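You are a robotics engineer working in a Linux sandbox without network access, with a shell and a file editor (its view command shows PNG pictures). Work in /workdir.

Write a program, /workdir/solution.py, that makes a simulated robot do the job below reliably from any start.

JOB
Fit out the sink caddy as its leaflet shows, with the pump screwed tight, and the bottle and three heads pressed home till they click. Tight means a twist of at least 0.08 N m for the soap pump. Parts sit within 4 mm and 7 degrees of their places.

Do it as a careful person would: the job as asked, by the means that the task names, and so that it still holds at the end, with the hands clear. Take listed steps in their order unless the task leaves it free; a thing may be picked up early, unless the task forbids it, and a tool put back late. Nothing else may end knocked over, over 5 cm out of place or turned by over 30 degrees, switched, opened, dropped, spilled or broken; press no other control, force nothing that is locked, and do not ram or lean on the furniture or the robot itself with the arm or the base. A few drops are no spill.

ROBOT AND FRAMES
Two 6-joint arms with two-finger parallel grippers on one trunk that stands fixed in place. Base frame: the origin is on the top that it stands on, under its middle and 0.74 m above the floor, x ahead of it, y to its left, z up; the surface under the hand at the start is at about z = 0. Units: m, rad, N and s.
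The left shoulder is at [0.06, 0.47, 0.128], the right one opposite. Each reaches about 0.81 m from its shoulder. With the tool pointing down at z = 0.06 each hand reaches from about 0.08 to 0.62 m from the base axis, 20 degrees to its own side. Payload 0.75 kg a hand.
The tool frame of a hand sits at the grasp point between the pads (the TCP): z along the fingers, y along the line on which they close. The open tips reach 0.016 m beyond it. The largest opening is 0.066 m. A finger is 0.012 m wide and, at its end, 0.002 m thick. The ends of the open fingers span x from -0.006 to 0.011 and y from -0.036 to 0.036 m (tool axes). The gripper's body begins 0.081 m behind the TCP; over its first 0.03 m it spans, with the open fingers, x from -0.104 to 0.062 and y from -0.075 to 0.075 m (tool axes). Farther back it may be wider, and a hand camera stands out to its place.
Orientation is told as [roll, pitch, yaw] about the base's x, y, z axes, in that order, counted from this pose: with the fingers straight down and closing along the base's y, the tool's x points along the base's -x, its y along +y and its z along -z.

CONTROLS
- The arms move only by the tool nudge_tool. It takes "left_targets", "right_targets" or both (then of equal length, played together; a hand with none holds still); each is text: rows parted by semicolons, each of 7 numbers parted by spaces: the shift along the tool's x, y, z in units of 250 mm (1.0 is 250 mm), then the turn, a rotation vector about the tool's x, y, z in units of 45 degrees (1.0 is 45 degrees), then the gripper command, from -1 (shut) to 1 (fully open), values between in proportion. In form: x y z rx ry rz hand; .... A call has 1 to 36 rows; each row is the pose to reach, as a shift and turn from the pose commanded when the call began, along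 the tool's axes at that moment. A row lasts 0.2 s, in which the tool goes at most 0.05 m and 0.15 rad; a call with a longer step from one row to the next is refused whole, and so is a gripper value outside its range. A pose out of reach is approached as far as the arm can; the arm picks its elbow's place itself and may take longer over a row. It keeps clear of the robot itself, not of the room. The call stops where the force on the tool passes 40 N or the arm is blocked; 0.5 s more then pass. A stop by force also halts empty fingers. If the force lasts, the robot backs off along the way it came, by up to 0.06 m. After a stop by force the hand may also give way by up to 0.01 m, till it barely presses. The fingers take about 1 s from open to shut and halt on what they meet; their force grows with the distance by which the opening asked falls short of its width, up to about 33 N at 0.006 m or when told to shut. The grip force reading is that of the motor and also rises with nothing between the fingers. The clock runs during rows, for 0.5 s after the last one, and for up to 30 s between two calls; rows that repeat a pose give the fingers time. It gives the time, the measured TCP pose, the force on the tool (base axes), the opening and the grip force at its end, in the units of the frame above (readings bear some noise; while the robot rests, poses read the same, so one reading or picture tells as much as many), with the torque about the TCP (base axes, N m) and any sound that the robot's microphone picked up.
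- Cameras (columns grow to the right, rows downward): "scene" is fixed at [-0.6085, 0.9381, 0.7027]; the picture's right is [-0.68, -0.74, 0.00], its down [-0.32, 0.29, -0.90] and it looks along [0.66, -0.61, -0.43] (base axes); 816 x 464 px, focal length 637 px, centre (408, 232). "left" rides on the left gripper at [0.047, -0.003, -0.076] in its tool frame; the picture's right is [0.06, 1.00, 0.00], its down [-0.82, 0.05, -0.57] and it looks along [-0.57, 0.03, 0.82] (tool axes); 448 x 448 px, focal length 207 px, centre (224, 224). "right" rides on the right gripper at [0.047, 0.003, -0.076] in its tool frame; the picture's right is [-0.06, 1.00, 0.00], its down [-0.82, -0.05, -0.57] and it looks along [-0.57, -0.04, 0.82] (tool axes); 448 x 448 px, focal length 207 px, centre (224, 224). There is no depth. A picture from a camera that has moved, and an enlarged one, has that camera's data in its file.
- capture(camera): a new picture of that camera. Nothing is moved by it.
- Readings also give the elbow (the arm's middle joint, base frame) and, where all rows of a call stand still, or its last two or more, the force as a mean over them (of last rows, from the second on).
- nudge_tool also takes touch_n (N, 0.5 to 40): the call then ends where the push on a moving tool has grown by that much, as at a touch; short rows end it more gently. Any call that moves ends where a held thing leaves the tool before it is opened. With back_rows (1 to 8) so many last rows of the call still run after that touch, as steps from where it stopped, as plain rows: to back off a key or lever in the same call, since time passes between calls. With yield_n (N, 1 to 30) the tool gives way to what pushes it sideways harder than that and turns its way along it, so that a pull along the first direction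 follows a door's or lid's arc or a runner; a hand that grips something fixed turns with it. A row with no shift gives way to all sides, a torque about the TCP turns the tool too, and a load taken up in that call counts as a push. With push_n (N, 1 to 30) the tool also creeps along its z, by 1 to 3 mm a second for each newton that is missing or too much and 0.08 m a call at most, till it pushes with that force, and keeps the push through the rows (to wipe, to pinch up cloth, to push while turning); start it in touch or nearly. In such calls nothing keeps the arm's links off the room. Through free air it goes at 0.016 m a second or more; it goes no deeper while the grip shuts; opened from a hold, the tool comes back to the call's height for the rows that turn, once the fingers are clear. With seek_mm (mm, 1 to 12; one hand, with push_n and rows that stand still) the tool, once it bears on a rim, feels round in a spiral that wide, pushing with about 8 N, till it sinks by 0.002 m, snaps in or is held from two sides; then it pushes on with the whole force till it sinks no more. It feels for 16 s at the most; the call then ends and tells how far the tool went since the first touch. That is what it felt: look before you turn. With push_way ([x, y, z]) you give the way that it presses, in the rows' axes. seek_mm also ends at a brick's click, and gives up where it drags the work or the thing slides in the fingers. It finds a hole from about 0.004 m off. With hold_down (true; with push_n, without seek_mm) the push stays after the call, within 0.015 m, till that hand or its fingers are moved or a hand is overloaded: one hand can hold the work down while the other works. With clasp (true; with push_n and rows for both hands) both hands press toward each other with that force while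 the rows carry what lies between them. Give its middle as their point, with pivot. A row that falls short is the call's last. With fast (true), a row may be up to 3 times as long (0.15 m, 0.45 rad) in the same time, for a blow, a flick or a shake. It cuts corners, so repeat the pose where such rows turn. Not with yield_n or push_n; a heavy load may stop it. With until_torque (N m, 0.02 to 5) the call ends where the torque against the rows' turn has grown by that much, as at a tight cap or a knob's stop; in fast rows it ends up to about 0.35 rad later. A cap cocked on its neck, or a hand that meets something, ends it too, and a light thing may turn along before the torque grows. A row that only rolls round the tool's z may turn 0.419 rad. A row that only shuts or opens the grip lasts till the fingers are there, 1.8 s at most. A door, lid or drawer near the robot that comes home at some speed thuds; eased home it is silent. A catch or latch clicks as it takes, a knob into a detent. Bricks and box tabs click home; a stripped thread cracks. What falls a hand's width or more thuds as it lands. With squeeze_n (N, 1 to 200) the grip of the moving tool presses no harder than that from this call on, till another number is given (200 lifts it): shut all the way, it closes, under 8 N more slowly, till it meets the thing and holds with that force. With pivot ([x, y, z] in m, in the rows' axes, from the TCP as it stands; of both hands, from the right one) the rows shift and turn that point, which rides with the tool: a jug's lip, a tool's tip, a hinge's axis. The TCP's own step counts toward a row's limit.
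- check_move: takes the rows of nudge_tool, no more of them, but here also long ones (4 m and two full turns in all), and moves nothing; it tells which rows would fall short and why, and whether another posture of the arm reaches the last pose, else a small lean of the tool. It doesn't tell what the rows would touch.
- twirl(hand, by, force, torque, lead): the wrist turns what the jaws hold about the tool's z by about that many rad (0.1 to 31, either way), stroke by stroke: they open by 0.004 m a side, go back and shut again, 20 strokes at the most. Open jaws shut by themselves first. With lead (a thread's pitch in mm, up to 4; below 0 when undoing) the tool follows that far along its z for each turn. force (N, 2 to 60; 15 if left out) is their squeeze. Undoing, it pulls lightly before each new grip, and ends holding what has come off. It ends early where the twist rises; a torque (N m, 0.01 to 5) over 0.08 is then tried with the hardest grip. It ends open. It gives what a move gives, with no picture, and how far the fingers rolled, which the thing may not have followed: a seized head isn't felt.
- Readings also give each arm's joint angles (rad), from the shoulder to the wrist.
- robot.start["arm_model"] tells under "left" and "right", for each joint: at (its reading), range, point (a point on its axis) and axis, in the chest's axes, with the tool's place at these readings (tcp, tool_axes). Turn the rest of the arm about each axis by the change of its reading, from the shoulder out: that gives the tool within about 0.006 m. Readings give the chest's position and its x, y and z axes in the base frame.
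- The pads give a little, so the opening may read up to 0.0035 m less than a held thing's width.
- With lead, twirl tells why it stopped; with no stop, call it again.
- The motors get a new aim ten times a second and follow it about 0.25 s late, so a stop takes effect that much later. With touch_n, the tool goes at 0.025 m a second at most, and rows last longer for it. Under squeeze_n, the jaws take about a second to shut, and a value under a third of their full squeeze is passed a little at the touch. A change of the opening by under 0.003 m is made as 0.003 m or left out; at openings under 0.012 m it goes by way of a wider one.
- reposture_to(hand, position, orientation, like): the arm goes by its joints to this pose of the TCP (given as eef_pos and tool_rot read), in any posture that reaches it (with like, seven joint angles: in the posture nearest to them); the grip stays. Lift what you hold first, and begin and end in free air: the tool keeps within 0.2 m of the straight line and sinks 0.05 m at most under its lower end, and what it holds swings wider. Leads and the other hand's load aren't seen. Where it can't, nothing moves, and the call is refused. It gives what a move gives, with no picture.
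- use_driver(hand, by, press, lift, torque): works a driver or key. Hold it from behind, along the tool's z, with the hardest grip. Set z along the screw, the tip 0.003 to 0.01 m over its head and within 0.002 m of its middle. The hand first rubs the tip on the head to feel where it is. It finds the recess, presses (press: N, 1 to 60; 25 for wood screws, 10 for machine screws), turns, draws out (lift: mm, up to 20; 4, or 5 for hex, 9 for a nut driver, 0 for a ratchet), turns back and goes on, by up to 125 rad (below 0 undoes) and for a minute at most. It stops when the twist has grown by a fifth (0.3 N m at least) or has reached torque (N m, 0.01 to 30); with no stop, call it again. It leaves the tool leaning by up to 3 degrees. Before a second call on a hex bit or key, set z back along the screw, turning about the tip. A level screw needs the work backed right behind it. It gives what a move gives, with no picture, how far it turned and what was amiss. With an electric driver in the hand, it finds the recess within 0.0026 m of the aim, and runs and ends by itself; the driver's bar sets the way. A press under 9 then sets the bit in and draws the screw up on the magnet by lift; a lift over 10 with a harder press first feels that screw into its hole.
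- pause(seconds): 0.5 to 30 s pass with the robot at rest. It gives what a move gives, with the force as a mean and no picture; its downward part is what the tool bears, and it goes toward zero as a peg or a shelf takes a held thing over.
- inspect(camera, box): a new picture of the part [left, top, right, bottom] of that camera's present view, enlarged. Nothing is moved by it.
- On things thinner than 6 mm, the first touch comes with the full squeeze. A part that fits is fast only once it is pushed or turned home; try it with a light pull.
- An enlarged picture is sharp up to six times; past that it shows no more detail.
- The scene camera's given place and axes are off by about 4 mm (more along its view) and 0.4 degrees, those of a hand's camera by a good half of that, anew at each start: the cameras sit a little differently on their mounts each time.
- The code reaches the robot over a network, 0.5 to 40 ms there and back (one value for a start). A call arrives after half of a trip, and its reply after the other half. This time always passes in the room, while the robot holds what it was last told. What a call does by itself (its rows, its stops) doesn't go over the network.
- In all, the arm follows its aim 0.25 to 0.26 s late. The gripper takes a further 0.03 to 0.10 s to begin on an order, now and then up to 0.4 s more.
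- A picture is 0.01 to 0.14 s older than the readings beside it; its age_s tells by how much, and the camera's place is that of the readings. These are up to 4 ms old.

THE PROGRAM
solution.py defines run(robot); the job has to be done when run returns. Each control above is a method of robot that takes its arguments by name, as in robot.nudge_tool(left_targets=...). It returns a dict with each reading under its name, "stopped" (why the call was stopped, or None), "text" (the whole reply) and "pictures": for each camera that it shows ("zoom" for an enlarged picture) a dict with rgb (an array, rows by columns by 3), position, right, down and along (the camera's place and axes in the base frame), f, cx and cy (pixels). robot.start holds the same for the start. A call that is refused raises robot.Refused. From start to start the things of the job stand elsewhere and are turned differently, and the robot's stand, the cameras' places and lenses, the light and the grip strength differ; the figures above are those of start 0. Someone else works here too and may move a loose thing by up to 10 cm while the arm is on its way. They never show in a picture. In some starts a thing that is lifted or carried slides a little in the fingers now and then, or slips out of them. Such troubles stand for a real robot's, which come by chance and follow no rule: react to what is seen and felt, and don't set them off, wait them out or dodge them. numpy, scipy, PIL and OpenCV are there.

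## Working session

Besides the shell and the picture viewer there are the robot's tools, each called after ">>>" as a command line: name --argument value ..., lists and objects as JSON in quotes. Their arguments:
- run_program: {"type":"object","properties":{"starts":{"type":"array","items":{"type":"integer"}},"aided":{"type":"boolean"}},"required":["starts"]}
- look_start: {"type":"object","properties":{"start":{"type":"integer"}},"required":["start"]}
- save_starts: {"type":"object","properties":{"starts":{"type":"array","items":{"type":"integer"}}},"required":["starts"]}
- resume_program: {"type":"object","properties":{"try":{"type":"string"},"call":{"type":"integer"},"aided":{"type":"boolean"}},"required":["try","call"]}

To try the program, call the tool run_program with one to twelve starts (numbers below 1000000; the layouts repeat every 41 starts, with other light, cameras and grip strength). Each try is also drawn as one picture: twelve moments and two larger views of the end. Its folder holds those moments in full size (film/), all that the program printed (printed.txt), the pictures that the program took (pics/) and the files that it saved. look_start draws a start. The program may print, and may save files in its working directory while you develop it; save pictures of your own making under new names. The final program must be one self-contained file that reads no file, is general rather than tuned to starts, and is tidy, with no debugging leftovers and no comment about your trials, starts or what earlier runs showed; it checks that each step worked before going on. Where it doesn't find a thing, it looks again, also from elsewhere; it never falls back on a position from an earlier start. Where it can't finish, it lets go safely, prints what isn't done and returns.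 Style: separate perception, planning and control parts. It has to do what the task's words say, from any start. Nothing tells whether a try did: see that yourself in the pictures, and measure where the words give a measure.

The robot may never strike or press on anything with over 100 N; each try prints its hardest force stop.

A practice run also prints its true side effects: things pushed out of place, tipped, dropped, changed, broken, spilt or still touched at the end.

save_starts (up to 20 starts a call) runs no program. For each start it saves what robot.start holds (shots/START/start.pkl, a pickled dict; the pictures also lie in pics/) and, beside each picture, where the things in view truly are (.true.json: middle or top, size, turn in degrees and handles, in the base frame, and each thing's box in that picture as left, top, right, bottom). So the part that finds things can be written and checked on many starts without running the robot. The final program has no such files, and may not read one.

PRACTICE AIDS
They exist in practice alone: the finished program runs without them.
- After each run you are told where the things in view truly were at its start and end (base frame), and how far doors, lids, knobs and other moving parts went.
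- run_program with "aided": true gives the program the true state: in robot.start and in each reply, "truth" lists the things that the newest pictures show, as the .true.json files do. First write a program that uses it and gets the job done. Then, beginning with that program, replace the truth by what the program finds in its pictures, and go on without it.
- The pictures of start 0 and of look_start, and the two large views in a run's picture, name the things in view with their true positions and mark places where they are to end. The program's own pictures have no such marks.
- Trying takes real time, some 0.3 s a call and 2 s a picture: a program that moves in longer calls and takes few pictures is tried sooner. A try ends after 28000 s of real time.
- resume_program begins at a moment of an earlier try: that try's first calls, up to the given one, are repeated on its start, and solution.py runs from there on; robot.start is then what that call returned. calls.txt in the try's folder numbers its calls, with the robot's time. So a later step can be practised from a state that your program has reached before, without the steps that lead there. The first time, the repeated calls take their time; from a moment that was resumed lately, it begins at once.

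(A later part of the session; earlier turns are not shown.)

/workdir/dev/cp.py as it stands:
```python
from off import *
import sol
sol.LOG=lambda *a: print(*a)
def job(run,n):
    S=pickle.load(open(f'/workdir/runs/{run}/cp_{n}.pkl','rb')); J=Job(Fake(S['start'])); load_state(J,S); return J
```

```bash
cd /workdir; wc -l dev/src/*; ls runs | tail -15; cat dev/resume.txt
```

```text
   299 dev/src/00_head.py
    48 dev/src/10_shapes.py
   159 dev/src/15_parts.py
   158 dev/src/20_kinematics.py
   199 dev/src/30_vision.py
   112 dev/src/35_calibration.py
   185 dev/src/40_detection.py
    45 dev/src/42_hunt.py
   194 dev/src/45_world.py
   210 dev/src/50_space.py
   248 dev/src/55_regrasp.py
   219 dev/src/70_control.py
   145 dev/src/80_explore.py
   443 dev/src/85_skills.py
   194 dev/src/90_job.py
  2858 total
062_start32
062_start33
063_start22
063_start27
063_start34
063_start35
063_start36
063_start37
063_start38
063_start39
063_start40
063_start41
064_start37
065_start37
066_start37
runs/063_start37/cp_307.pkl
```

```bash
cd /workdir; cat dev/src/42_hunt.py; cat dev/hunt.py; cat dev/build.py
```

```text
# ======================================================================================
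# Perception: finding a fallen thing in any pose
# ======================================================================================

BALL = unit(np.random.default_rng(0).normal(size=(60, 3)))


class Hunt:
    """The edges around a point that none of the known things accounts for. Each pixel holds its
    edge's strength and twice its direction as a complex number, so that clutter cancels out."""
    SPAN, STEP = 80 * MM, 10 * MM

    def __init__(self, scan, point, known, blockers):
        self.scan, self.point, self.blockers = scan, point, blockers
        self.views = sorted(scan.facing(point, 0), key=lambda view: -np.mean(view.shows(point + self.SPAN * BALL)))[:8]
        self.fields = [self.strange_edges(view, known) for view in self.views]

    def strange_edges(self, view, known):
        image = view.contrast(0.9)
        field = np.sum((cv2.Sobel(image, -1, 1, 0) + 1j * cv2.Sobel(image, -1, 0, 1)) ** 2, -1) / 64
        field /= np.abs(field) + 9
        strange = np.ones(field.shape, np.uint8)
        for shape, T in known:
            points = apply(T, shape.outline(T, view.eye, 1.5 * MM)[0])
            pixels = view.project(points[view.shows(points, self.blockers)])[0].round().astype(int)
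            strange[pixels[:, 1], pixels[:, 0]] = 0
        field *= cv2.erode(strange, np.ones((5, 5)))
        return np.float32(np.dstack([field.real, field.imag]))

    def blurred(self, width):
        return [cv2.GaussianBlur(field, (0, 0), width / view.pixel_size(self.point)) for view, field in zip(self.views, self.fields)]

    def agreement(self, shape, T, offsets, fields, spacing):
        """How well the edges agree with the shape at T, shifted by each of the offsets."""
        total = np.zeros(len(offsets))
        for view, field in zip(self.views, fields):
            points, ways = shape.outline(T, view.eye, spacing)
            points = apply(T, points)
            along = view.project(points + 1e-4 * ways @ T[:3, :3].T)[0] - view.project(points)[0]
            doubled = -np.square(unit(along) @ [1, 1j])
            values = lookup(field, view.project(offsets[:, None] + points)[0])
            total += values[..., 0] @ doubled.real + values[..., 1] @ doubled.imag
        return total
from cp import *
sol.LOG=lambda *a:0
CASES=[('062_start28',245,'first divider',(421,88),(421,58,44)),('062_start28',1579,'dish head',(360,-118),(361,-123,134)),('062_start29',246,'first divider',(341,46),(353,40,70)),
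('062_start29',1569,'dish head',(269,-85),(305,-91,62)),('062_start30',690,'pump head',(256,-44),(278,-66,11)),('062_start30',1452,'cup handle',(380,-228),(420,-204,29)),
('062_start31',248,'first divider',(339,-36),(349,-37,70)),('062_start31',1222,'pump head',(265,-100),(264,-42,10)),('062_start31',1291,'dish head',(347,-315),(333,-326,20)),
('062_start32',1006,'pump head',(450,-52),(494,-78,13)),('062_start33',303,'first divider',(332,59),(336,80,57)),('062_start33',852,'second divider',(345,129),(333,73,44)),('063_start36',307,'first divider',(250,150),(274,178,35))]
def case(k):
    run,n,name,near,true=CASES[k]; J=job(run,n); s=J.surveys
    while not os.path.exists(f'/workdir/runs/{run}/st{s}.pkl'): s-=1
    rig,st,X=load('/workdir/runs/'+run,f'st{s}'); ov=[v for _,v in st]; W=J.world; p=W.things[name]; p.pose=p.rider_of=None
    return W,p,ov,np.array([*near,45])*MM,np.array(true)*MM
if __name__=='__main__':
    ims=[]
    for k in map(int,sys.argv[1:]):
        W,p,ov,near,true=case(k); scan=Scan([v for g in ov for v in g[1:]])
        H=Hunt(scan,near,[(t.shape,t.pose) for t in W.present()],W.solids()); print(k,len(scan.facing(near,0)),len(H.views))
        for v,f in list(zip(H.views,H.fields))[:2]:
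            u=v.project(true)[0].astype(int); a,b=np.clip(u-70,0,448-140)
            ims+=[bgr(v)[b:b+140,a:a+140],cv2.cvtColor(np.uint8(255*length(f)),cv2.COLOR_GRAY2BGR)[b:b+140,a:a+140]]
    mont(ims,'/workdir/dev/m.png',8,size=170)
import glob,sys,re
def source(final=False,extra=(),upto='99'):
    out=[]
    for f in [f for f in sorted(glob.glob('/workdir/dev/src/*.py')) if f.split('/')[-1][:2]<=upto]+list(extra):
        for l in open(f):
            if final and l.rstrip().endswith('#DEV'): continue
            out.append(l)
    return ''.join(out)
if __name__=='__main__':
    a=sys.argv[1:]
    if a==['final']: s=source(True)
    else: s=source(False,['/workdir/dev/devtools.py']+a)
    open('/workdir/solution.py','w').write(s); open('/workdir/dev/sol.py','w').write(source(False,['/workdir/dev/devtools.py']))
    compile(s,'solution.py','exec'); print(len(s.splitlines()),'lines')
```

```bash
cd /workdir; : > dev/resume.txt; python3 dev/build.py; cat dev/devtools.py | head -80
```

```text
2994 lines


# ---- dev only ----
import pickle, time, os, sys, glob, json
np.set_printoptions(suppress=True, precision=2, linewidth=200)


class Log:
    def __init__(s, robot):
        s.robot = robot; s.start = robot.start; s.Refused = robot.Refused; s.n = 0; s.log = []; s.keep('start', {}, robot.start, 0)

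    def keep(s, name, kw, r, dt):
        r = dict(r); r['pictures'] = {c: {k: v for k, v in p.items() if k != 'rgb'} for c, p in r.get('pictures', {}).items()}
        s.log.append((s.n, name, kw, r, dt))

    def __getattr__(s, name):
        def f(**kw):
            t = time.time(); r = getattr(s.robot, name)(**kw); s.n += 1; s.keep(name, kw, r, time.time() - t); return r
        return f

    def save(s):
        pickle.dump(s.log, open('log.pkl', 'wb'))


def overlay(view, items, scale=2, blockers=(), robot=False, crop=None):
    im = cv2.resize(view.rgb[..., ::-1], None, fx=scale, fy=scale, interpolation=cv2.INTER_CUBIC)
    for k, (shape, T) in enumerate(items):
        pts = apply(T, shape.outline(T, view.eye, max(1 * MM, 5 / scale * view.pixel_size(T[:3, 3])))[0])
        if not len(pts): continue
        seen = view.shows(pts, blockers) if not robot else np.ones(len(pts), bool)
        for u, s in zip(view.project(pts)[0], seen):
            if view.holds(u, 0): cv2.circle(im, tuple(((u + .5) * scale * 16 - 8).astype(int)), 14, (0, 0, 255) if s else (255, 128, 0), -1, cv2.LINE_AA, 4)
    return im


REC = []; KEPT = []


def dump(rig, groups, name='st.pkl', **extra):
    st = [(v[0].station.camera, v[0].station.joints, v[0].station.gaps, [(w.rgb, w.focal, w.centre) for w in v]) for v in groups]
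    pickle.dump((st, REC, rig.robot.start, dict(errors={s: h.arm.errors for s, h in rig.hands.items()}, **extra)), open(name, 'wb'))


def true_poses(TT, colours=None):
    """poses of the kit from a truth list (dev only)"""
    P = {}; pads = 0; divs = 0
    for t in TT:
        n = t['name']; c = np.array(t['centre']); Y = spin(2, t['yaw'] * DEG)
        name = {'sink caddy': 'caddy', 'packing block': 'block', 'caddy leaflet': 'leaflet', 'dish soap bottle': 'bottle', 'soap pump': 'pump', 'pump head': 'pump head', 'dish brush handle': 'dish handle', 'cup brush handle': 'cup handle', 'dish brush head': 'dish head', 'cup brush head': 'cup head'}.get(n)
        if n == 'washing-up pad': name = ('blue', 'yellow', 'red')[pads] + ' pad'; pads += 1
        if n == 'caddy divider': name = ('first', 'second')[divs] + ' divider'; divs += 1
        K = KINDS[name.split()[-1] if name.endswith(('pad', 'divider')) else name]
        R = Y @ (spin(2, TRUE_TURN.get(name.split()[-1] if 'pad' in name else name, 0) * DEG) @ (lying(0) if t['tilt'] > 45 else np.eye(4)))
        R[:3, 3] = c - apply(R, K.shape.centre); P[name] = R
    return P


TRUE_TURN = {'pump': 180, 'bottle': 0, 'cup head': 180}


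SHOTS = [0]


def LOG(*a):
    with open('log.txt', 'a') as f: print(*a, file=f)


def SHOW(name, guess, views, ex):
    SHOTS[0] += 1; d = twist_between(guess.first, guess.frame)
    LOG('  [%d] %s sup %.2f seen %.0f moved %s mm %s deg' % (SHOTS[0], name, guess.support, guess.seen * 1e3, (d[:3] * 1e3).round(1), (d[3:] / DEG).round(1)))
    os.makedirs('see', exist_ok=True); W = ex.world; flat = lambda S: (S.planes.astype('f4'), S.sizes, S.centres, S.radii)
    thing = next(t for t in W.things.values() if name.startswith(t.name) and not name.startswith(t.name + " head"))
    pickle.dump(dict(name=thing.name, scale=np.ptp(guess.shape.points, axis=0) / np.ptp(thing.shape.points, axis=0), first=guess.first @ shift(*-guess.pivot), pose=guess.pose, prior=guess.prior, pivot=guess.pivot,
                     views=[(cv2.imencode('.jpg', v.rgb, [1, 97])[1], v.focal, v.centre, v.station.pose, flat(v.station.robot)) for v in views],
                     others={t.name: t.pose for t in W.present(thing)}, tools=[h.tool for h in ex.hands]), open('see/%03d.pkl' % SHOTS[0], 'wb'))


def SNAP(ex, hand, tag):
    SHOTS[0] += 1; os.makedirs('see', exist_ok=True); LOG('  [%d] snap %s' % (SHOTS[0], tag))
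    p = apply(hand.tool, 0.03 * UP) + 0.07 * np.vstack([np.eye(3), -np.eye(3)])
```

>>> run_program --starts '[36,27,37,24,35,41]' --aided true

```text
start 36: the program ran to its end; ended at 1774 s after 1198 calls; force stops 0; side effects: none; picture: runs/067_start36/film.png
truly, at the start (base frame, m): sink caddy middle [0.305, -0.132, 0.021], turned 92.0 degrees; caddy divider middle [0.37, 0.156, 0.032], turned -91.0 degrees; caddy divider middle [0.369, 0.111, 0.032], turned -91.0 degrees; washing-up pad middle [0.178, 0.054, 0.013], turned 163.0 degrees; washing-up pad middle [0.439, -0.05, 0.013], turned -122.0 degrees; washing-up pad middle [0.128, -0.071, 0.013], turned 72.0 degrees; dish brush handle middle [0.408, -0.363, 0.054], turned -79.0 degrees; cup brush handle middle [0.405, -0.413, 0.064], turned -108.0 degrees; dish soap bottle middle [0.416, -0.18, 0.027], turned -95.0 degrees; pump head middle [0.17, -0.187, 0.011], turned 9.0 degrees; dish brush head middle [0.234, -0.374, 0.022], turned -61.0 degrees; cup brush head middle [0.13, -0.277, 0.02], turned -50.0 degrees; packing block middle [0.369, 0.111, 0.034], turned -91.0 degrees; caddy leaflet middle [0.603, -0.087, 0.133], turned -91.0 degrees
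truly, at the end (base frame, m): sink caddy middle [0.304, -0.132, 0.021], turned 92.0 degrees; caddy divider middle [0.305, -0.137, 0.038], turned -88.0 degrees; caddy divider middle [0.305, -0.171, 0.038], turned 92.0 degrees; washing-up pad middle [0.305, -0.186, 0.053], turned 92.0 degrees; washing-up pad middle [0.307, -0.152, 0.053], turned -88.0 degrees; washing-up pad middle [0.305, -0.117, 0.053], turned -87.0 degrees; dish brush handle middle [0.302, -0.069, 0.064], turned -51.0 degrees; cup brush handle middle [0.301, -0.013, 0.074], turned -42.0 degrees; dish soap bottle middle [0.308, -0.245, 0.058], turned -180.0 degrees; soap pump middle [0.308, -0.245, 0.083], turned 101.0 degrees; pump head middle [0.307, -0.231, 0.134], turned 92.0 degrees; dish brush head middle [0.302, -0.069, 0.127], turned -39.0 degrees; cup brush head middle [0.301, -0.013, 0.155], turned -133.0 degrees
Trying again: the second divider does not sit right yet.
Trying again: the second divider does not go in.
All parts are fitted.
snap pop snap pop snap snap snap snap

start 27: the program ran to its end; ended at 1962 s after 1510 calls; force stops 0; side effects: none; picture: runs/067_start27/film.png
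truly, at the start (base frame, m): sink caddy middle [0.259, -0.225, 0.021], turned 0.0 degrees; caddy divider middle [0.399, 0.213, 0.032], turned -114.0 degrees; caddy divider middle [0.38, 0.172, 0.032], turned -114.0 degrees; washing-up pad middle [0.355, 0.335, 0.013], turned 28.0 degrees; washing-up pad middle [0.251, 0.347, 0.013], turned -19.0 degrees; washing-up pad middle [0.538, 0.185, 0.013], turned 70.0 degrees; dish brush handle middle [0.329, -0.314, 0.054], turned -79.0 degrees; cup brush handle middle [0.533, -0.375, 0.064], turned -67.0 degrees; dish soap bottle middle [0.173, 0.062, 0.027], turned 107.0 degrees; soap pump middle [0.4, 0.088, 0.017], turned 59.0 degrees; pump head middle [0.462, -0.153, 0.011], turned 97.0 degrees; dish brush head middle [0.261, -0.016, 0.022], turned 163.0 degrees; cup brush head middle [0.37, -0.558, 0.02], turned -78.0 degrees; packing block middle [0.38, 0.172, 0.034], turned -114.0 degrees; caddy leaflet middle [0.609, -0.127, 0.133], turned -90.0 degrees
truly, at the end (base frame, m): sink caddy middle [0.258, -0.223, 0.021], turned -1.0 degrees; caddy divider middle [0.253, -0.222, 0.038], turned 179.0 degrees; caddy divider middle [0.218, -0.222, 0.038], turned 179.0 degrees; washing-up pad middle [0.203, -0.221, 0.053], turned 179.0 degrees; washing-up pad middle [0.238, -0.22, 0.053], turned -1.0 degrees; washing-up pad middle [0.272, -0.221, 0.053], turned -1.0 degrees; dish brush handle middle [0.32, -0.223, 0.064], turned -166.0 degrees; cup brush handle middle [0.376, -0.224, 0.074], turned 78.0 degrees; dish soap bottle middle [0.145, -0.22, 0.058], turned 89.0 degrees; soap pump middle [0.145, -0.22, 0.083], turned -10.0 degrees; pump head middle [0.159, -0.221, 0.133], turned -2.0 degrees; dish brush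 head middle [0.32, -0.223, 0.127], turned 118.0 degrees; cup brush head middle [0.376, -0.225, 0.155], turned -148.0 degrees; packing block middle [0.382, 0.175, 0.034], turned -109.0 degrees
Trying again: the arm fell short of a pose.
Trying again: the fingers met something on their way in.
Trying again: the red pad is not where it was expected.
Trying again: the fingers met something on their way in.
All parts are fitted.
snap pop snap pop snap pop snap snap snap snap

start 37: the program ran to its end; ended at 1421 s after 1061 calls; force stops 0; side effects: none; picture: runs/067_start37/film.png
truly, at the start (base frame, m): sink caddy middle [0.29, 0.05, 0.021], turned -90.0 degrees; caddy divider middle [0.42, 0.422, 0.032], turned -79.0 degrees; caddy divider middle [0.429, 0.378, 0.032], turned -79.0 degrees; washing-up pad middle [0.241, 0.503, 0.013], turned 50.0 degrees; washing-up pad middle [0.221, 0.367, 0.013], turned 109.0 degrees; washing-up pad middle [0.286, 0.273, 0.013], turned 109.0 degrees; dish brush handle middle [0.293, -0.158, 0.054], turned -57.0 degrees; cup brush handle middle [0.233, -0.22, 0.064], turned -80.0 degrees; dish soap bottle middle [0.405, 0.041, 0.027], turned -131.0 degrees; soap pump middle [0.11, 0.245, 0.017], turned 114.0 degrees; pump head middle [0.196, 0.026, 0.011], turned -112.0 degrees; cup brush head middle [0.156, -0.063, 0.02], turned 112.0 degrees; packing block middle [0.429, 0.378, 0.034], turned -79.0 degrees; caddy leaflet middle [0.552, 0.025, 0.133], turned -94.0 degrees
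truly, at the end (base frame, m): sink caddy middle [0.29, 0.049, 0.021], turned -90.0 degrees; caddy divider middle [0.29, 0.053, 0.038], turned -90.0 degrees; caddy divider middle [0.291, 0.089, 0.038], turned 90.0 degrees; washing-up pad middle [0.241, 0.503, 0.013], turned 50.0 degrees; washing-up pad middle [0.221, 0.367, 0.013], turned 109.0 degrees; washing-up pad middle [0.286, 0.273, 0.013], turned 109.0 degrees; dish brush handle middle [0.29, -0.014, 0.064], turned -82.0 degrees; cup brush handle middle [0.29, -0.069, 0.074], turned 4.0 degrees; dish soap bottle middle [0.29, 0.162, 0.058], turned 179.0 degrees; soap pump middle [0.29, 0.162, 0.083], turned -88.0 degrees; pump head middle [0.29, 0.149, 0.133], turned -90.0 degrees; dish brush head middle [0.106, 0.046, 0.021], turned -109.0 degrees; cup brush head middle [0.156, -0.063, 0.02], turned 112.0 degrees; packing block middle [0.429, 0.378, 0.034], turned -79.0 degrees
Trying again: the dish handle was not found.
Trying again: the dish head is not where it was expected.
Trying again: the dish head is not where it was expected.
Trying again: the arm cannot go all the way to the part.
Trying again: the dish head is not where it was expected.
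Trying again: the dish head is not where it was expected.
Trying again: the dish head is not where it was expected.
Giving up: the dish head could not be fitted.
Not done: dish head, cup head, blue pad, yellow pad, red pad.
snap pop snap snap

start 24: the program ran to its end; ended at 1178 s after 963 calls; force stops 0; side effects: none; picture: runs/067_start24/film.png
truly, at the start (base frame, m): sink caddy middle [0.418, -0.086, 0.021], turned 98.0 degrees; caddy divider middle [0.42, 0.238, 0.032], turned -86.0 degrees; caddy divider middle [0.423, 0.193, 0.032], turned -86.0 degrees; washing-up pad middle [0.279, 0.074, 0.013], turned 105.0 degrees; washing-up pad middle [0.184, 0.173, 0.013], turned 35.0 degrees; washing-up pad middle [0.383, 0.355, 0.013], turned -21.0 degrees; dish brush handle middle [0.443, -0.358, 0.054], turned -59.0 degrees; cup brush handle middle [0.489, -0.435, 0.064], turned -60.0 degrees; dish soap bottle middle [0.125, -0.219, 0.027], turned -47.0 degrees; soap pump middle [0.523, 0.316, 0.017], turned -45.0 degrees; pump head middle [0.272, -0.07, 0.011], turned 22.0 degrees; dish brush head middle [0.246, -0.434, 0.022], turned -73.0 degrees; cup brush head middle [0.278, -0.233, 0.02], turned -42.0 degrees; packing block middle [0.423, 0.193, 0.034], turned -86.0 degrees; caddy leaflet middle [0.609, -0.074, 0.133], turned -91.0 degrees
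truly, at the end (base frame, m): sink caddy middle [0.418, -0.086, 0.021], turned 98.0 degrees; caddy divider middle [0.124, 0.034, 0.028], turned 90.0 degrees; caddy divider middle [0.423, -0.125, 0.038], turned 98.0 degrees; washing-up pad middle [0.279, 0.074, 0.013], turned 105.0 degrees; washing-up pad middle [0.184, 0.173, 0.013], turned 35.0 degrees; washing-up pad middle [0.383, 0.355, 0.013], turned -21.0 degrees; dish brush handle middle [0.443, -0.358, 0.054], turned -59.0 degrees; cup brush handle middle [0.489, -0.435, 0.064], turned -60.0 degrees; dish soap bottle middle [0.125, -0.219, 0.027], turned -47.0 degrees; soap pump middle [0.523, 0.316, 0.017], turned -45.0 degrees; pump head middle [0.272, -0.07, 0.011], turned 22.0 degrees; dish brush head middle [0.246, -0.434, 0.022], turned -73.0 degrees; cup brush head middle [0.278, -0.233, 0.02], turned -42.0 degrees; packing block middle [0.423, 0.193, 0.034], turned -86.0 degrees
Trying again: the first divider is not where it was expected.
Trying again: the first divider is not where it was expected.
Trying again: the second divider is not where it was expected.
Trying again: the second divider is not where it was expected.
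Trying again: the second divider was not found.
Trying again: the second divider was not found.
Trying again: the second divider was not found.
Trying again: the second divider was not found.
Giving up: the second divider could not be fitted.
Not done: second divider, bottle, pump, pump head, dish handle, cup handle, dish head, cup head, blue pad, yellow pad, red pad.

start 35: the program ran to its end; ended at 1732 s after 1191 calls; force stops 0; side effects: none; picture: runs/067_start35/film.png
truly, at the start (base frame, m): sink caddy middle [0.389, -0.149, 0.021], turned 76.0 degrees; caddy divider middle [0.436, 0.158, 0.032], turned -113.0 degrees; caddy divider middle [0.419, 0.116, 0.032], turned -113.0 degrees; washing-up pad middle [0.255, 0.274, 0.013], turned -173.0 degrees; washing-up pad middle [0.228, -0.186, 0.013], turned -11.0 degrees; washing-up pad middle [0.554, 0.206, 0.013], turned -41.0 degrees; dish brush handle middle [0.377, -0.344, 0.054], turned -57.0 degrees; cup brush handle middle [0.325, -0.354, 0.064], turned -84.0 degrees; dish soap bottle middle [0.149, 0.112, 0.027], turned -71.0 degrees; soap pump middle [0.409, 0.32, 0.017], turned -100.0 degrees; pump head middle [0.117, -0.082, 0.011], turned -40.0 degrees; dish brush head middle [0.475, -0.415, 0.022], turned -63.0 degrees; cup brush head middle [0.328, -0.473, 0.02], turned 166.0 degrees; packing block middle [0.419, 0.116, 0.034], turned -113.0 degrees; caddy leaflet middle [0.615, -0.123, 0.133], turned -93.0 degrees
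truly, at the end (base frame, m): sink caddy middle [0.389, -0.149, 0.021], turned 76.0 degrees; caddy divider middle [0.387, -0.154, 0.038], turned 76.0 degrees; caddy divider middle [0.379, -0.188, 0.038], turned 76.0 degrees; washing-up pad middle [0.374, -0.204, 0.053], turned 78.0 degrees; washing-up pad middle [0.382, -0.17, 0.053], turned -102.0 degrees; washing-up pad middle [0.394, -0.135, 0.053], turned 76.0 degrees; dish brush handle middle [0.404, -0.089, 0.064], turned 155.0 degrees; cup brush handle middle [0.418, -0.034, 0.074], turned -60.0 degrees; dish soap bottle middle [0.361, -0.258, 0.058], turned -14.0 degrees; soap pump middle [0.361, -0.258, 0.083], turned -10.0 degrees; pump head middle [0.364, -0.245, 0.133], turned 77.0 degrees; dish brush head middle [0.404, -0.089, 0.127], turned 9.0 degrees; cup brush head middle [0.418, -0.034, 0.155], turned -119.0 degrees
Trying again: the pump is not where it was expected.
All parts are fitted.
snap snap, pop snap snap snap

start 41: the program ran to its end; ended at 1653 s after 1136 calls; force stops 0; side effects: none; picture: runs/067_start41/film.png
truly, at the start (base frame, m): sink caddy middle [0.373, 0.043, 0.021], turned -85.0 degrees; caddy divider middle [0.391, 0.422, 0.032], turned -98.0 degrees; caddy divider middle [0.385, 0.378, 0.032], turned -98.0 degrees; washing-up pad middle [0.208, 0.243, 0.013], turned -88.0 degrees; washing-up pad middle [0.08, 0.143, 0.013], turned -88.0 degrees; washing-up pad middle [0.239, 0.026, 0.013], turned 166.0 degrees; dish brush handle middle [0.36, -0.154, 0.054], turned -66.0 degrees; cup brush handle middle [0.287, -0.175, 0.064], turned -64.0 degrees; soap pump middle [0.276, 0.289, 0.017], turned -80.0 degrees; pump head middle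 [0.106, 0.269, 0.011], turned 79.0 degrees; dish brush head middle [0.368, -0.226, 0.022], turned -173.0 degrees; cup brush head middle [0.237, -0.346, 0.02], turned -19.0 degrees; caddy leaflet middle [0.559, 0.087, 0.133], turned -88.0 degrees; packing block middle [0.385, 0.378, 0.034], turned -98.0 degrees
truly, at the end (base frame, m): sink caddy middle [0.353, 0.038, 0.021], turned -94.0 degrees; caddy divider middle [0.354, 0.043, 0.038], turned -94.0 degrees; caddy divider middle [0.356, 0.078, 0.038], turned -94.0 degrees; washing-up pad middle [0.356, 0.094, 0.053], turned 86.0 degrees; washing-up pad middle [0.355, 0.059, 0.053], turned 86.0 degrees; washing-up pad middle [0.352, 0.024, 0.053], turned 83.0 degrees; dish brush handle middle [0.349, -0.024, 0.064], turned 178.0 degrees; cup brush handle middle [0.345, -0.079, 0.074], turned -82.0 degrees; dish soap bottle middle [0.361, 0.151, 0.058], turned 177.0 degrees; soap pump middle [0.361, 0.151, 0.083], turned 118.0 degrees; pump head middle [0.36, 0.137, 0.133], turned -94.0 degrees; dish brush head middle [0.348, -0.024, 0.127], turned -145.0 degrees; cup brush head middle [0.345, -0.079, 0.155], turned -98.0 degrees; packing block middle [0.384, 0.378, 0.034], turned -98.0 degrees
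Trying again: the caddy is not where it was expected.
Trying again: the yellow pad does not sit right yet.
All parts are fitted.
snap snap snap snap
```

```bash
cd /workdir; cat dev/lg.sh; cut -c1-170 runs/067_start24/log.txt | head -120
```

```text
#!/bin/bash
# lg.sh RUN_START [from-pattern] [lines]
f=$(ls -d /workdir/runs/$(printf %03d $((10#${1%_*})))_start${1#*_})/log.txt
cut -c1-150 $f | grep -v "confirm\|caddy sup\|check_move None" | sed -n "/${2:-.}/,\$p" | head -${3:-150}
calibration [13, 15] [1.3 4.2 1.4 0.9 1.6 1.9 4.  7.  2.  1.1 2.1 2.3 1.6 2.  3.2 1.5 2.  1.1 1.5 0.8 1.6 1.6 4.6 2.4 1.2 0.8 2.3 1.7]
   confirm caddy 0.92 7.95 0.89
      candidate leaflet [[603.94 -73.59 132.5 ]] -91 0.93 0.88
      candidate leaflet [[604.16 -73.62 132.5 ]] 89 0.73 0.73
   seek leaflet [603.94 -73.59 132.5 ]
      candidate block [[418.41 193.39  33.99]] -86 0.9 0.75
      candidate block [[418.38 193.52  33.98]] 94 0.79 0.69
   seek block [418.41 193.39  33.99]
   confirm first divider 0.91 0.52 0.0
   seek first divider [418.54 192.81  31.66]
   confirm second divider 0.92 0.53 0.24
   seek second divider [415.25 238.23  31.5 ]
      candidate bottle [[ 119.9  -218.38   26.82]] 157 0.83 0.71
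   seek bottle [ 119.9  -218.38   26.82]
      candidate blue pad [[273.92  73.76  12.4 ]] -55 0.56 0.76
      candidate blue pad [[269.84  77.35  27.6 ]] 170 0.61 0.4
   seek blue pad [273.92  73.76  12.4 ]
      candidate yellow pad [[179.48 172.55  12.41]] -163 0.68 0.71
   seek yellow pad [179.48 172.55  12.41]
      candidate red pad [[377.59 356.15  12.39]] -161 0.61 0.82
      candidate red pad [[377.59 352.83  27.6 ]] 104 0.72 0.51
   seek red pad [377.59 356.15  12.39]
      candidate cup head [[ 274.03 -231.97   20.02]] 136 0.97 0.81
   seek cup head [ 274.03 -231.97   20.02]
      candidate cup handle [[ 485.06 -434.39   63.5 ]] 20 0.96 0.93
   seek cup handle [ 485.06 -434.39   63.5 ]
      candidate dish head [[ 242.32 -433.85   21.65]] 8 0.69 0.63
   seek dish head [ 242.32 -433.85   21.65]
      candidate pump [[518.58 316.74  17.  ]] -45 0.75 0.8
   seek pump [518.58 316.74  17.  ]
      candidate dish handle [[ 438.85 -357.85   53.51]] -15 0.93 0.75
   seek dish handle [ 438.85 -357.85   53.51]
      candidate pump head [[267.77 -69.93  10.36]] 22 0.44 0.77
   seek pump head [267.77 -69.93  10.36]
CHECKPOINT first divider 112 t 158.0 cpu 23
   route first divider hand 2.77
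   pick left lean 41 up 0.0 cost 0.43 [393.24 191.53  59.31]
  [1] block sup 0.76 seen 709 moved [ 0.3 -0.3  0. ] mm [ 0.   0.  -0.1] deg
  [2] first divider sup 1.00 seen 106 moved [ 0.5 -0.8  0.1] mm [-1.   0.2  0.1] deg
   call 117 check_move None {'every row is in reach': ''}
  [3] first divider sup 1.00 seen 102 moved [-0.1 -0.7 -0.2] mm [-0.5  0.  -0.2] deg
   eased in [0.27 0.46 0.12] [ 2.  -2.2 -0.2]
   grasp gap 0.003
  [4] first divider in the hand sup 0.99 seen 150 moved [ 0.3 -0.1 -0.2] mm [0.9 0.5 0.4] deg
CHECKPOINT picked 129 t 198.2 cpu 31
   route first divider hand 2.34
   hand left lean 42 up 0.0 cost 0.32 [200.    25.69 265.32]
  [5] first divider in the hand sup 0.97 seen 158 moved [ 0.2 -0.5  0.1] mm [0.6 0.6 0.5] deg
  [6] first divider in the other hand sup 1.00 seen 234 moved [ 0.7 -1.6 -1.9] mm [-0.7  1.1 -0.1] deg
  [7] first divider in the other hand sup 0.99 seen 166 moved [-0.1 -0.6 -0.7] mm [ 0.1 -0.6 -0.3] deg
   eased in [ 0.73  0.61 -0.29] [-0.8 -2.1  0. ]
   grasp gap 0.003
  [8] first divider in the hand sup 0.92 seen 122 moved [-0.1 -1.3  0.7] mm [ 3.4 -0.   0.2] deg
   route first divider seat 0.5
   seat right lean 42 up 0.0 cost 0.5 [ 393.42 -128.     65.31]
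  [9] first divider in the hand sup 0.77 seen 216 moved [ 0.  -0.   3.4] mm [ 0.4 -2.5  0. ] deg
  [10] caddy sup 0.96 seen 2062 moved [-0.1  0.1  0. ] mm [-0.   0.   0.1] deg
  [11] caddy sup 0.98 seen 3383 moved [-0.4  0.   0.2] mm [-0.   0.4  0. ] deg
  [12] first divider sup 0.52 seen 754 moved [ 0.6 -0.2 -0.9] mm [-0.1  5.4  0.6] deg
TROUBLE 156 the first divider is not where it was expected
   confirm caddy 0.82 6.76 0.92
   confirm leaflet 0.85 3.12 0.84
   confirm block 0.84 3.26 0.89
   confirm second divider 0.77 0.3 0.57
   confirm bottle 0.64 1.0 0.74
   confirm blue pad 0.73 0.88 0.58
   confirm yellow pad 0.78 1.04 0.63
   confirm red pad 0.77 1.08 0.61
   confirm cup head 0.78 1.32 0.9
   confirm cup handle 0.98 0.5 0.93
   confirm dish head 0.57 0.46 0.68
   confirm pump 0.83 0.85 0.66
   confirm dish handle 0.84 0.51 0.97
   confirm pump head 0.79 0.53 0.47
CHECKPOINT first divider 216 t 304.4 cpu 36
   route first divider seat 1.0
   seat right lean 42 up 0.0 cost 0.5 [ 393.52 -127.91   65.34]
  [13] first divider in the hand sup 0.88 seen 216 moved [-0.7 -0.1  2.7] mm [-0.5  1.4 -0.5] deg
  [14] caddy sup 0.96 seen 2311 moved [-0.  -0.1 -0. ] mm [-0. -0. -0.] deg
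  [15] caddy sup 0.96 seen 3842 moved [ 0.1  0.  -0.1] mm [ 0.  -0.1 -0. ] deg
  [16] first divider sup 0.50 seen 690 moved [-1.4 -0.2 -0.2] mm [-0.4  3.7 -0.1] deg
TROUBLE 223 the first divider is not where it was expected
   call 233 nudge_tool stopped in row 6 (right hand): the force on the tool changed by as much as was asked; the commanded pose now lies on the row's line, as far along a
   confirm caddy 0.91 8.88 0.93
   confirm leaflet 0.94 1.98 0.93
   confirm block 0.84 3.69 0.92
   confirm second divider 0.9 0.44 0.55
   confirm bottle 0.76 1.52 0.82
   confirm blue pad 0.7 1.46 0.55
   confirm yellow pad 0.77 1.25 0.64
   confirm red pad 0.58 1.27 0.64
   confirm cup head 0.79 1.49 0.96
   confirm cup handle 0.96 0.24 0.97
   confirm dish head 0.68 0.36 0.72
   confirm pump 0.67 1.13 0.81
   confirm dish handle 0.76 0.76 0.99
   confirm pump head 0.83 1.02 0.43
      candidate first divider [[155.3  -61.94   1.92]] 46 0.96 0.83
      candidate first divider [[155.3  -61.96   1.92]] 59 0.94 0.84
   seek first divider [155.3  -61.94   1.92]
CHECKPOINT first divider 291 t 396.6 cpu 39
   route first divider hand 5.82
   pick left lean 12 up 0.0 cost 0.8 [151.55 -61.93  19.52]
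  [17] first divider sup 0.99 seen 242 moved [0.4 0.4 0. ] mm [ 0.  -0.   0.1] deg
   call 294 check_move None {'every row is in reach': ''}
  [18] first divider sup 0.99 seen 240 moved [ 0.7 -0.   0. ] mm [ 0.   0.  -0.1] deg
   eased in [ 2.05  0.86 -0.14] [ 1.1 -3.6  1. ]
   touch [ 1.94  0.85 -0.16] [-0.82  5.57  8.19]
   touch [ 1.95  0.74 -0.14] [-0.67  6.96  6.75]
   grasp gap 0.0548
  [19] first divider in the hand sup 1.00 seen 208 moved [-1.1  0.1  1. ] mm [-0.1 -0.3 -0.1] deg
CHECKPOINT picked 311 t 426.8 cpu 45
   route first divider hand 5.02
   hand left lean 51 up 0.0 cost 1.48 [215.23  -4.38 239.28]
  [20] first divider in the hand sup 1.00 seen 212 moved [ 0.1 -0.7  0. ] mm [-0.1  0.3 -0. ] deg
  [21] first divider in the other hand sup 1.00 seen 206 moved [0.5 1.6 3. ] mm [ 0.2 -0.5  0.6] deg
  [22] first divider in the other hand sup 1.00 seen 148 moved [-0.2  0.1  0.3] mm [-0.  -0.2  0. ] deg
   eased in [ 0.53 -0.62 -1.98] [-0.2  0.4 -1. ]
   grasp gap 0.003
  [23] first divider in the hand sup 0.98 seen 116 moved [-0.4  0.   0.1] mm [0.  0.7 0.7] deg
```

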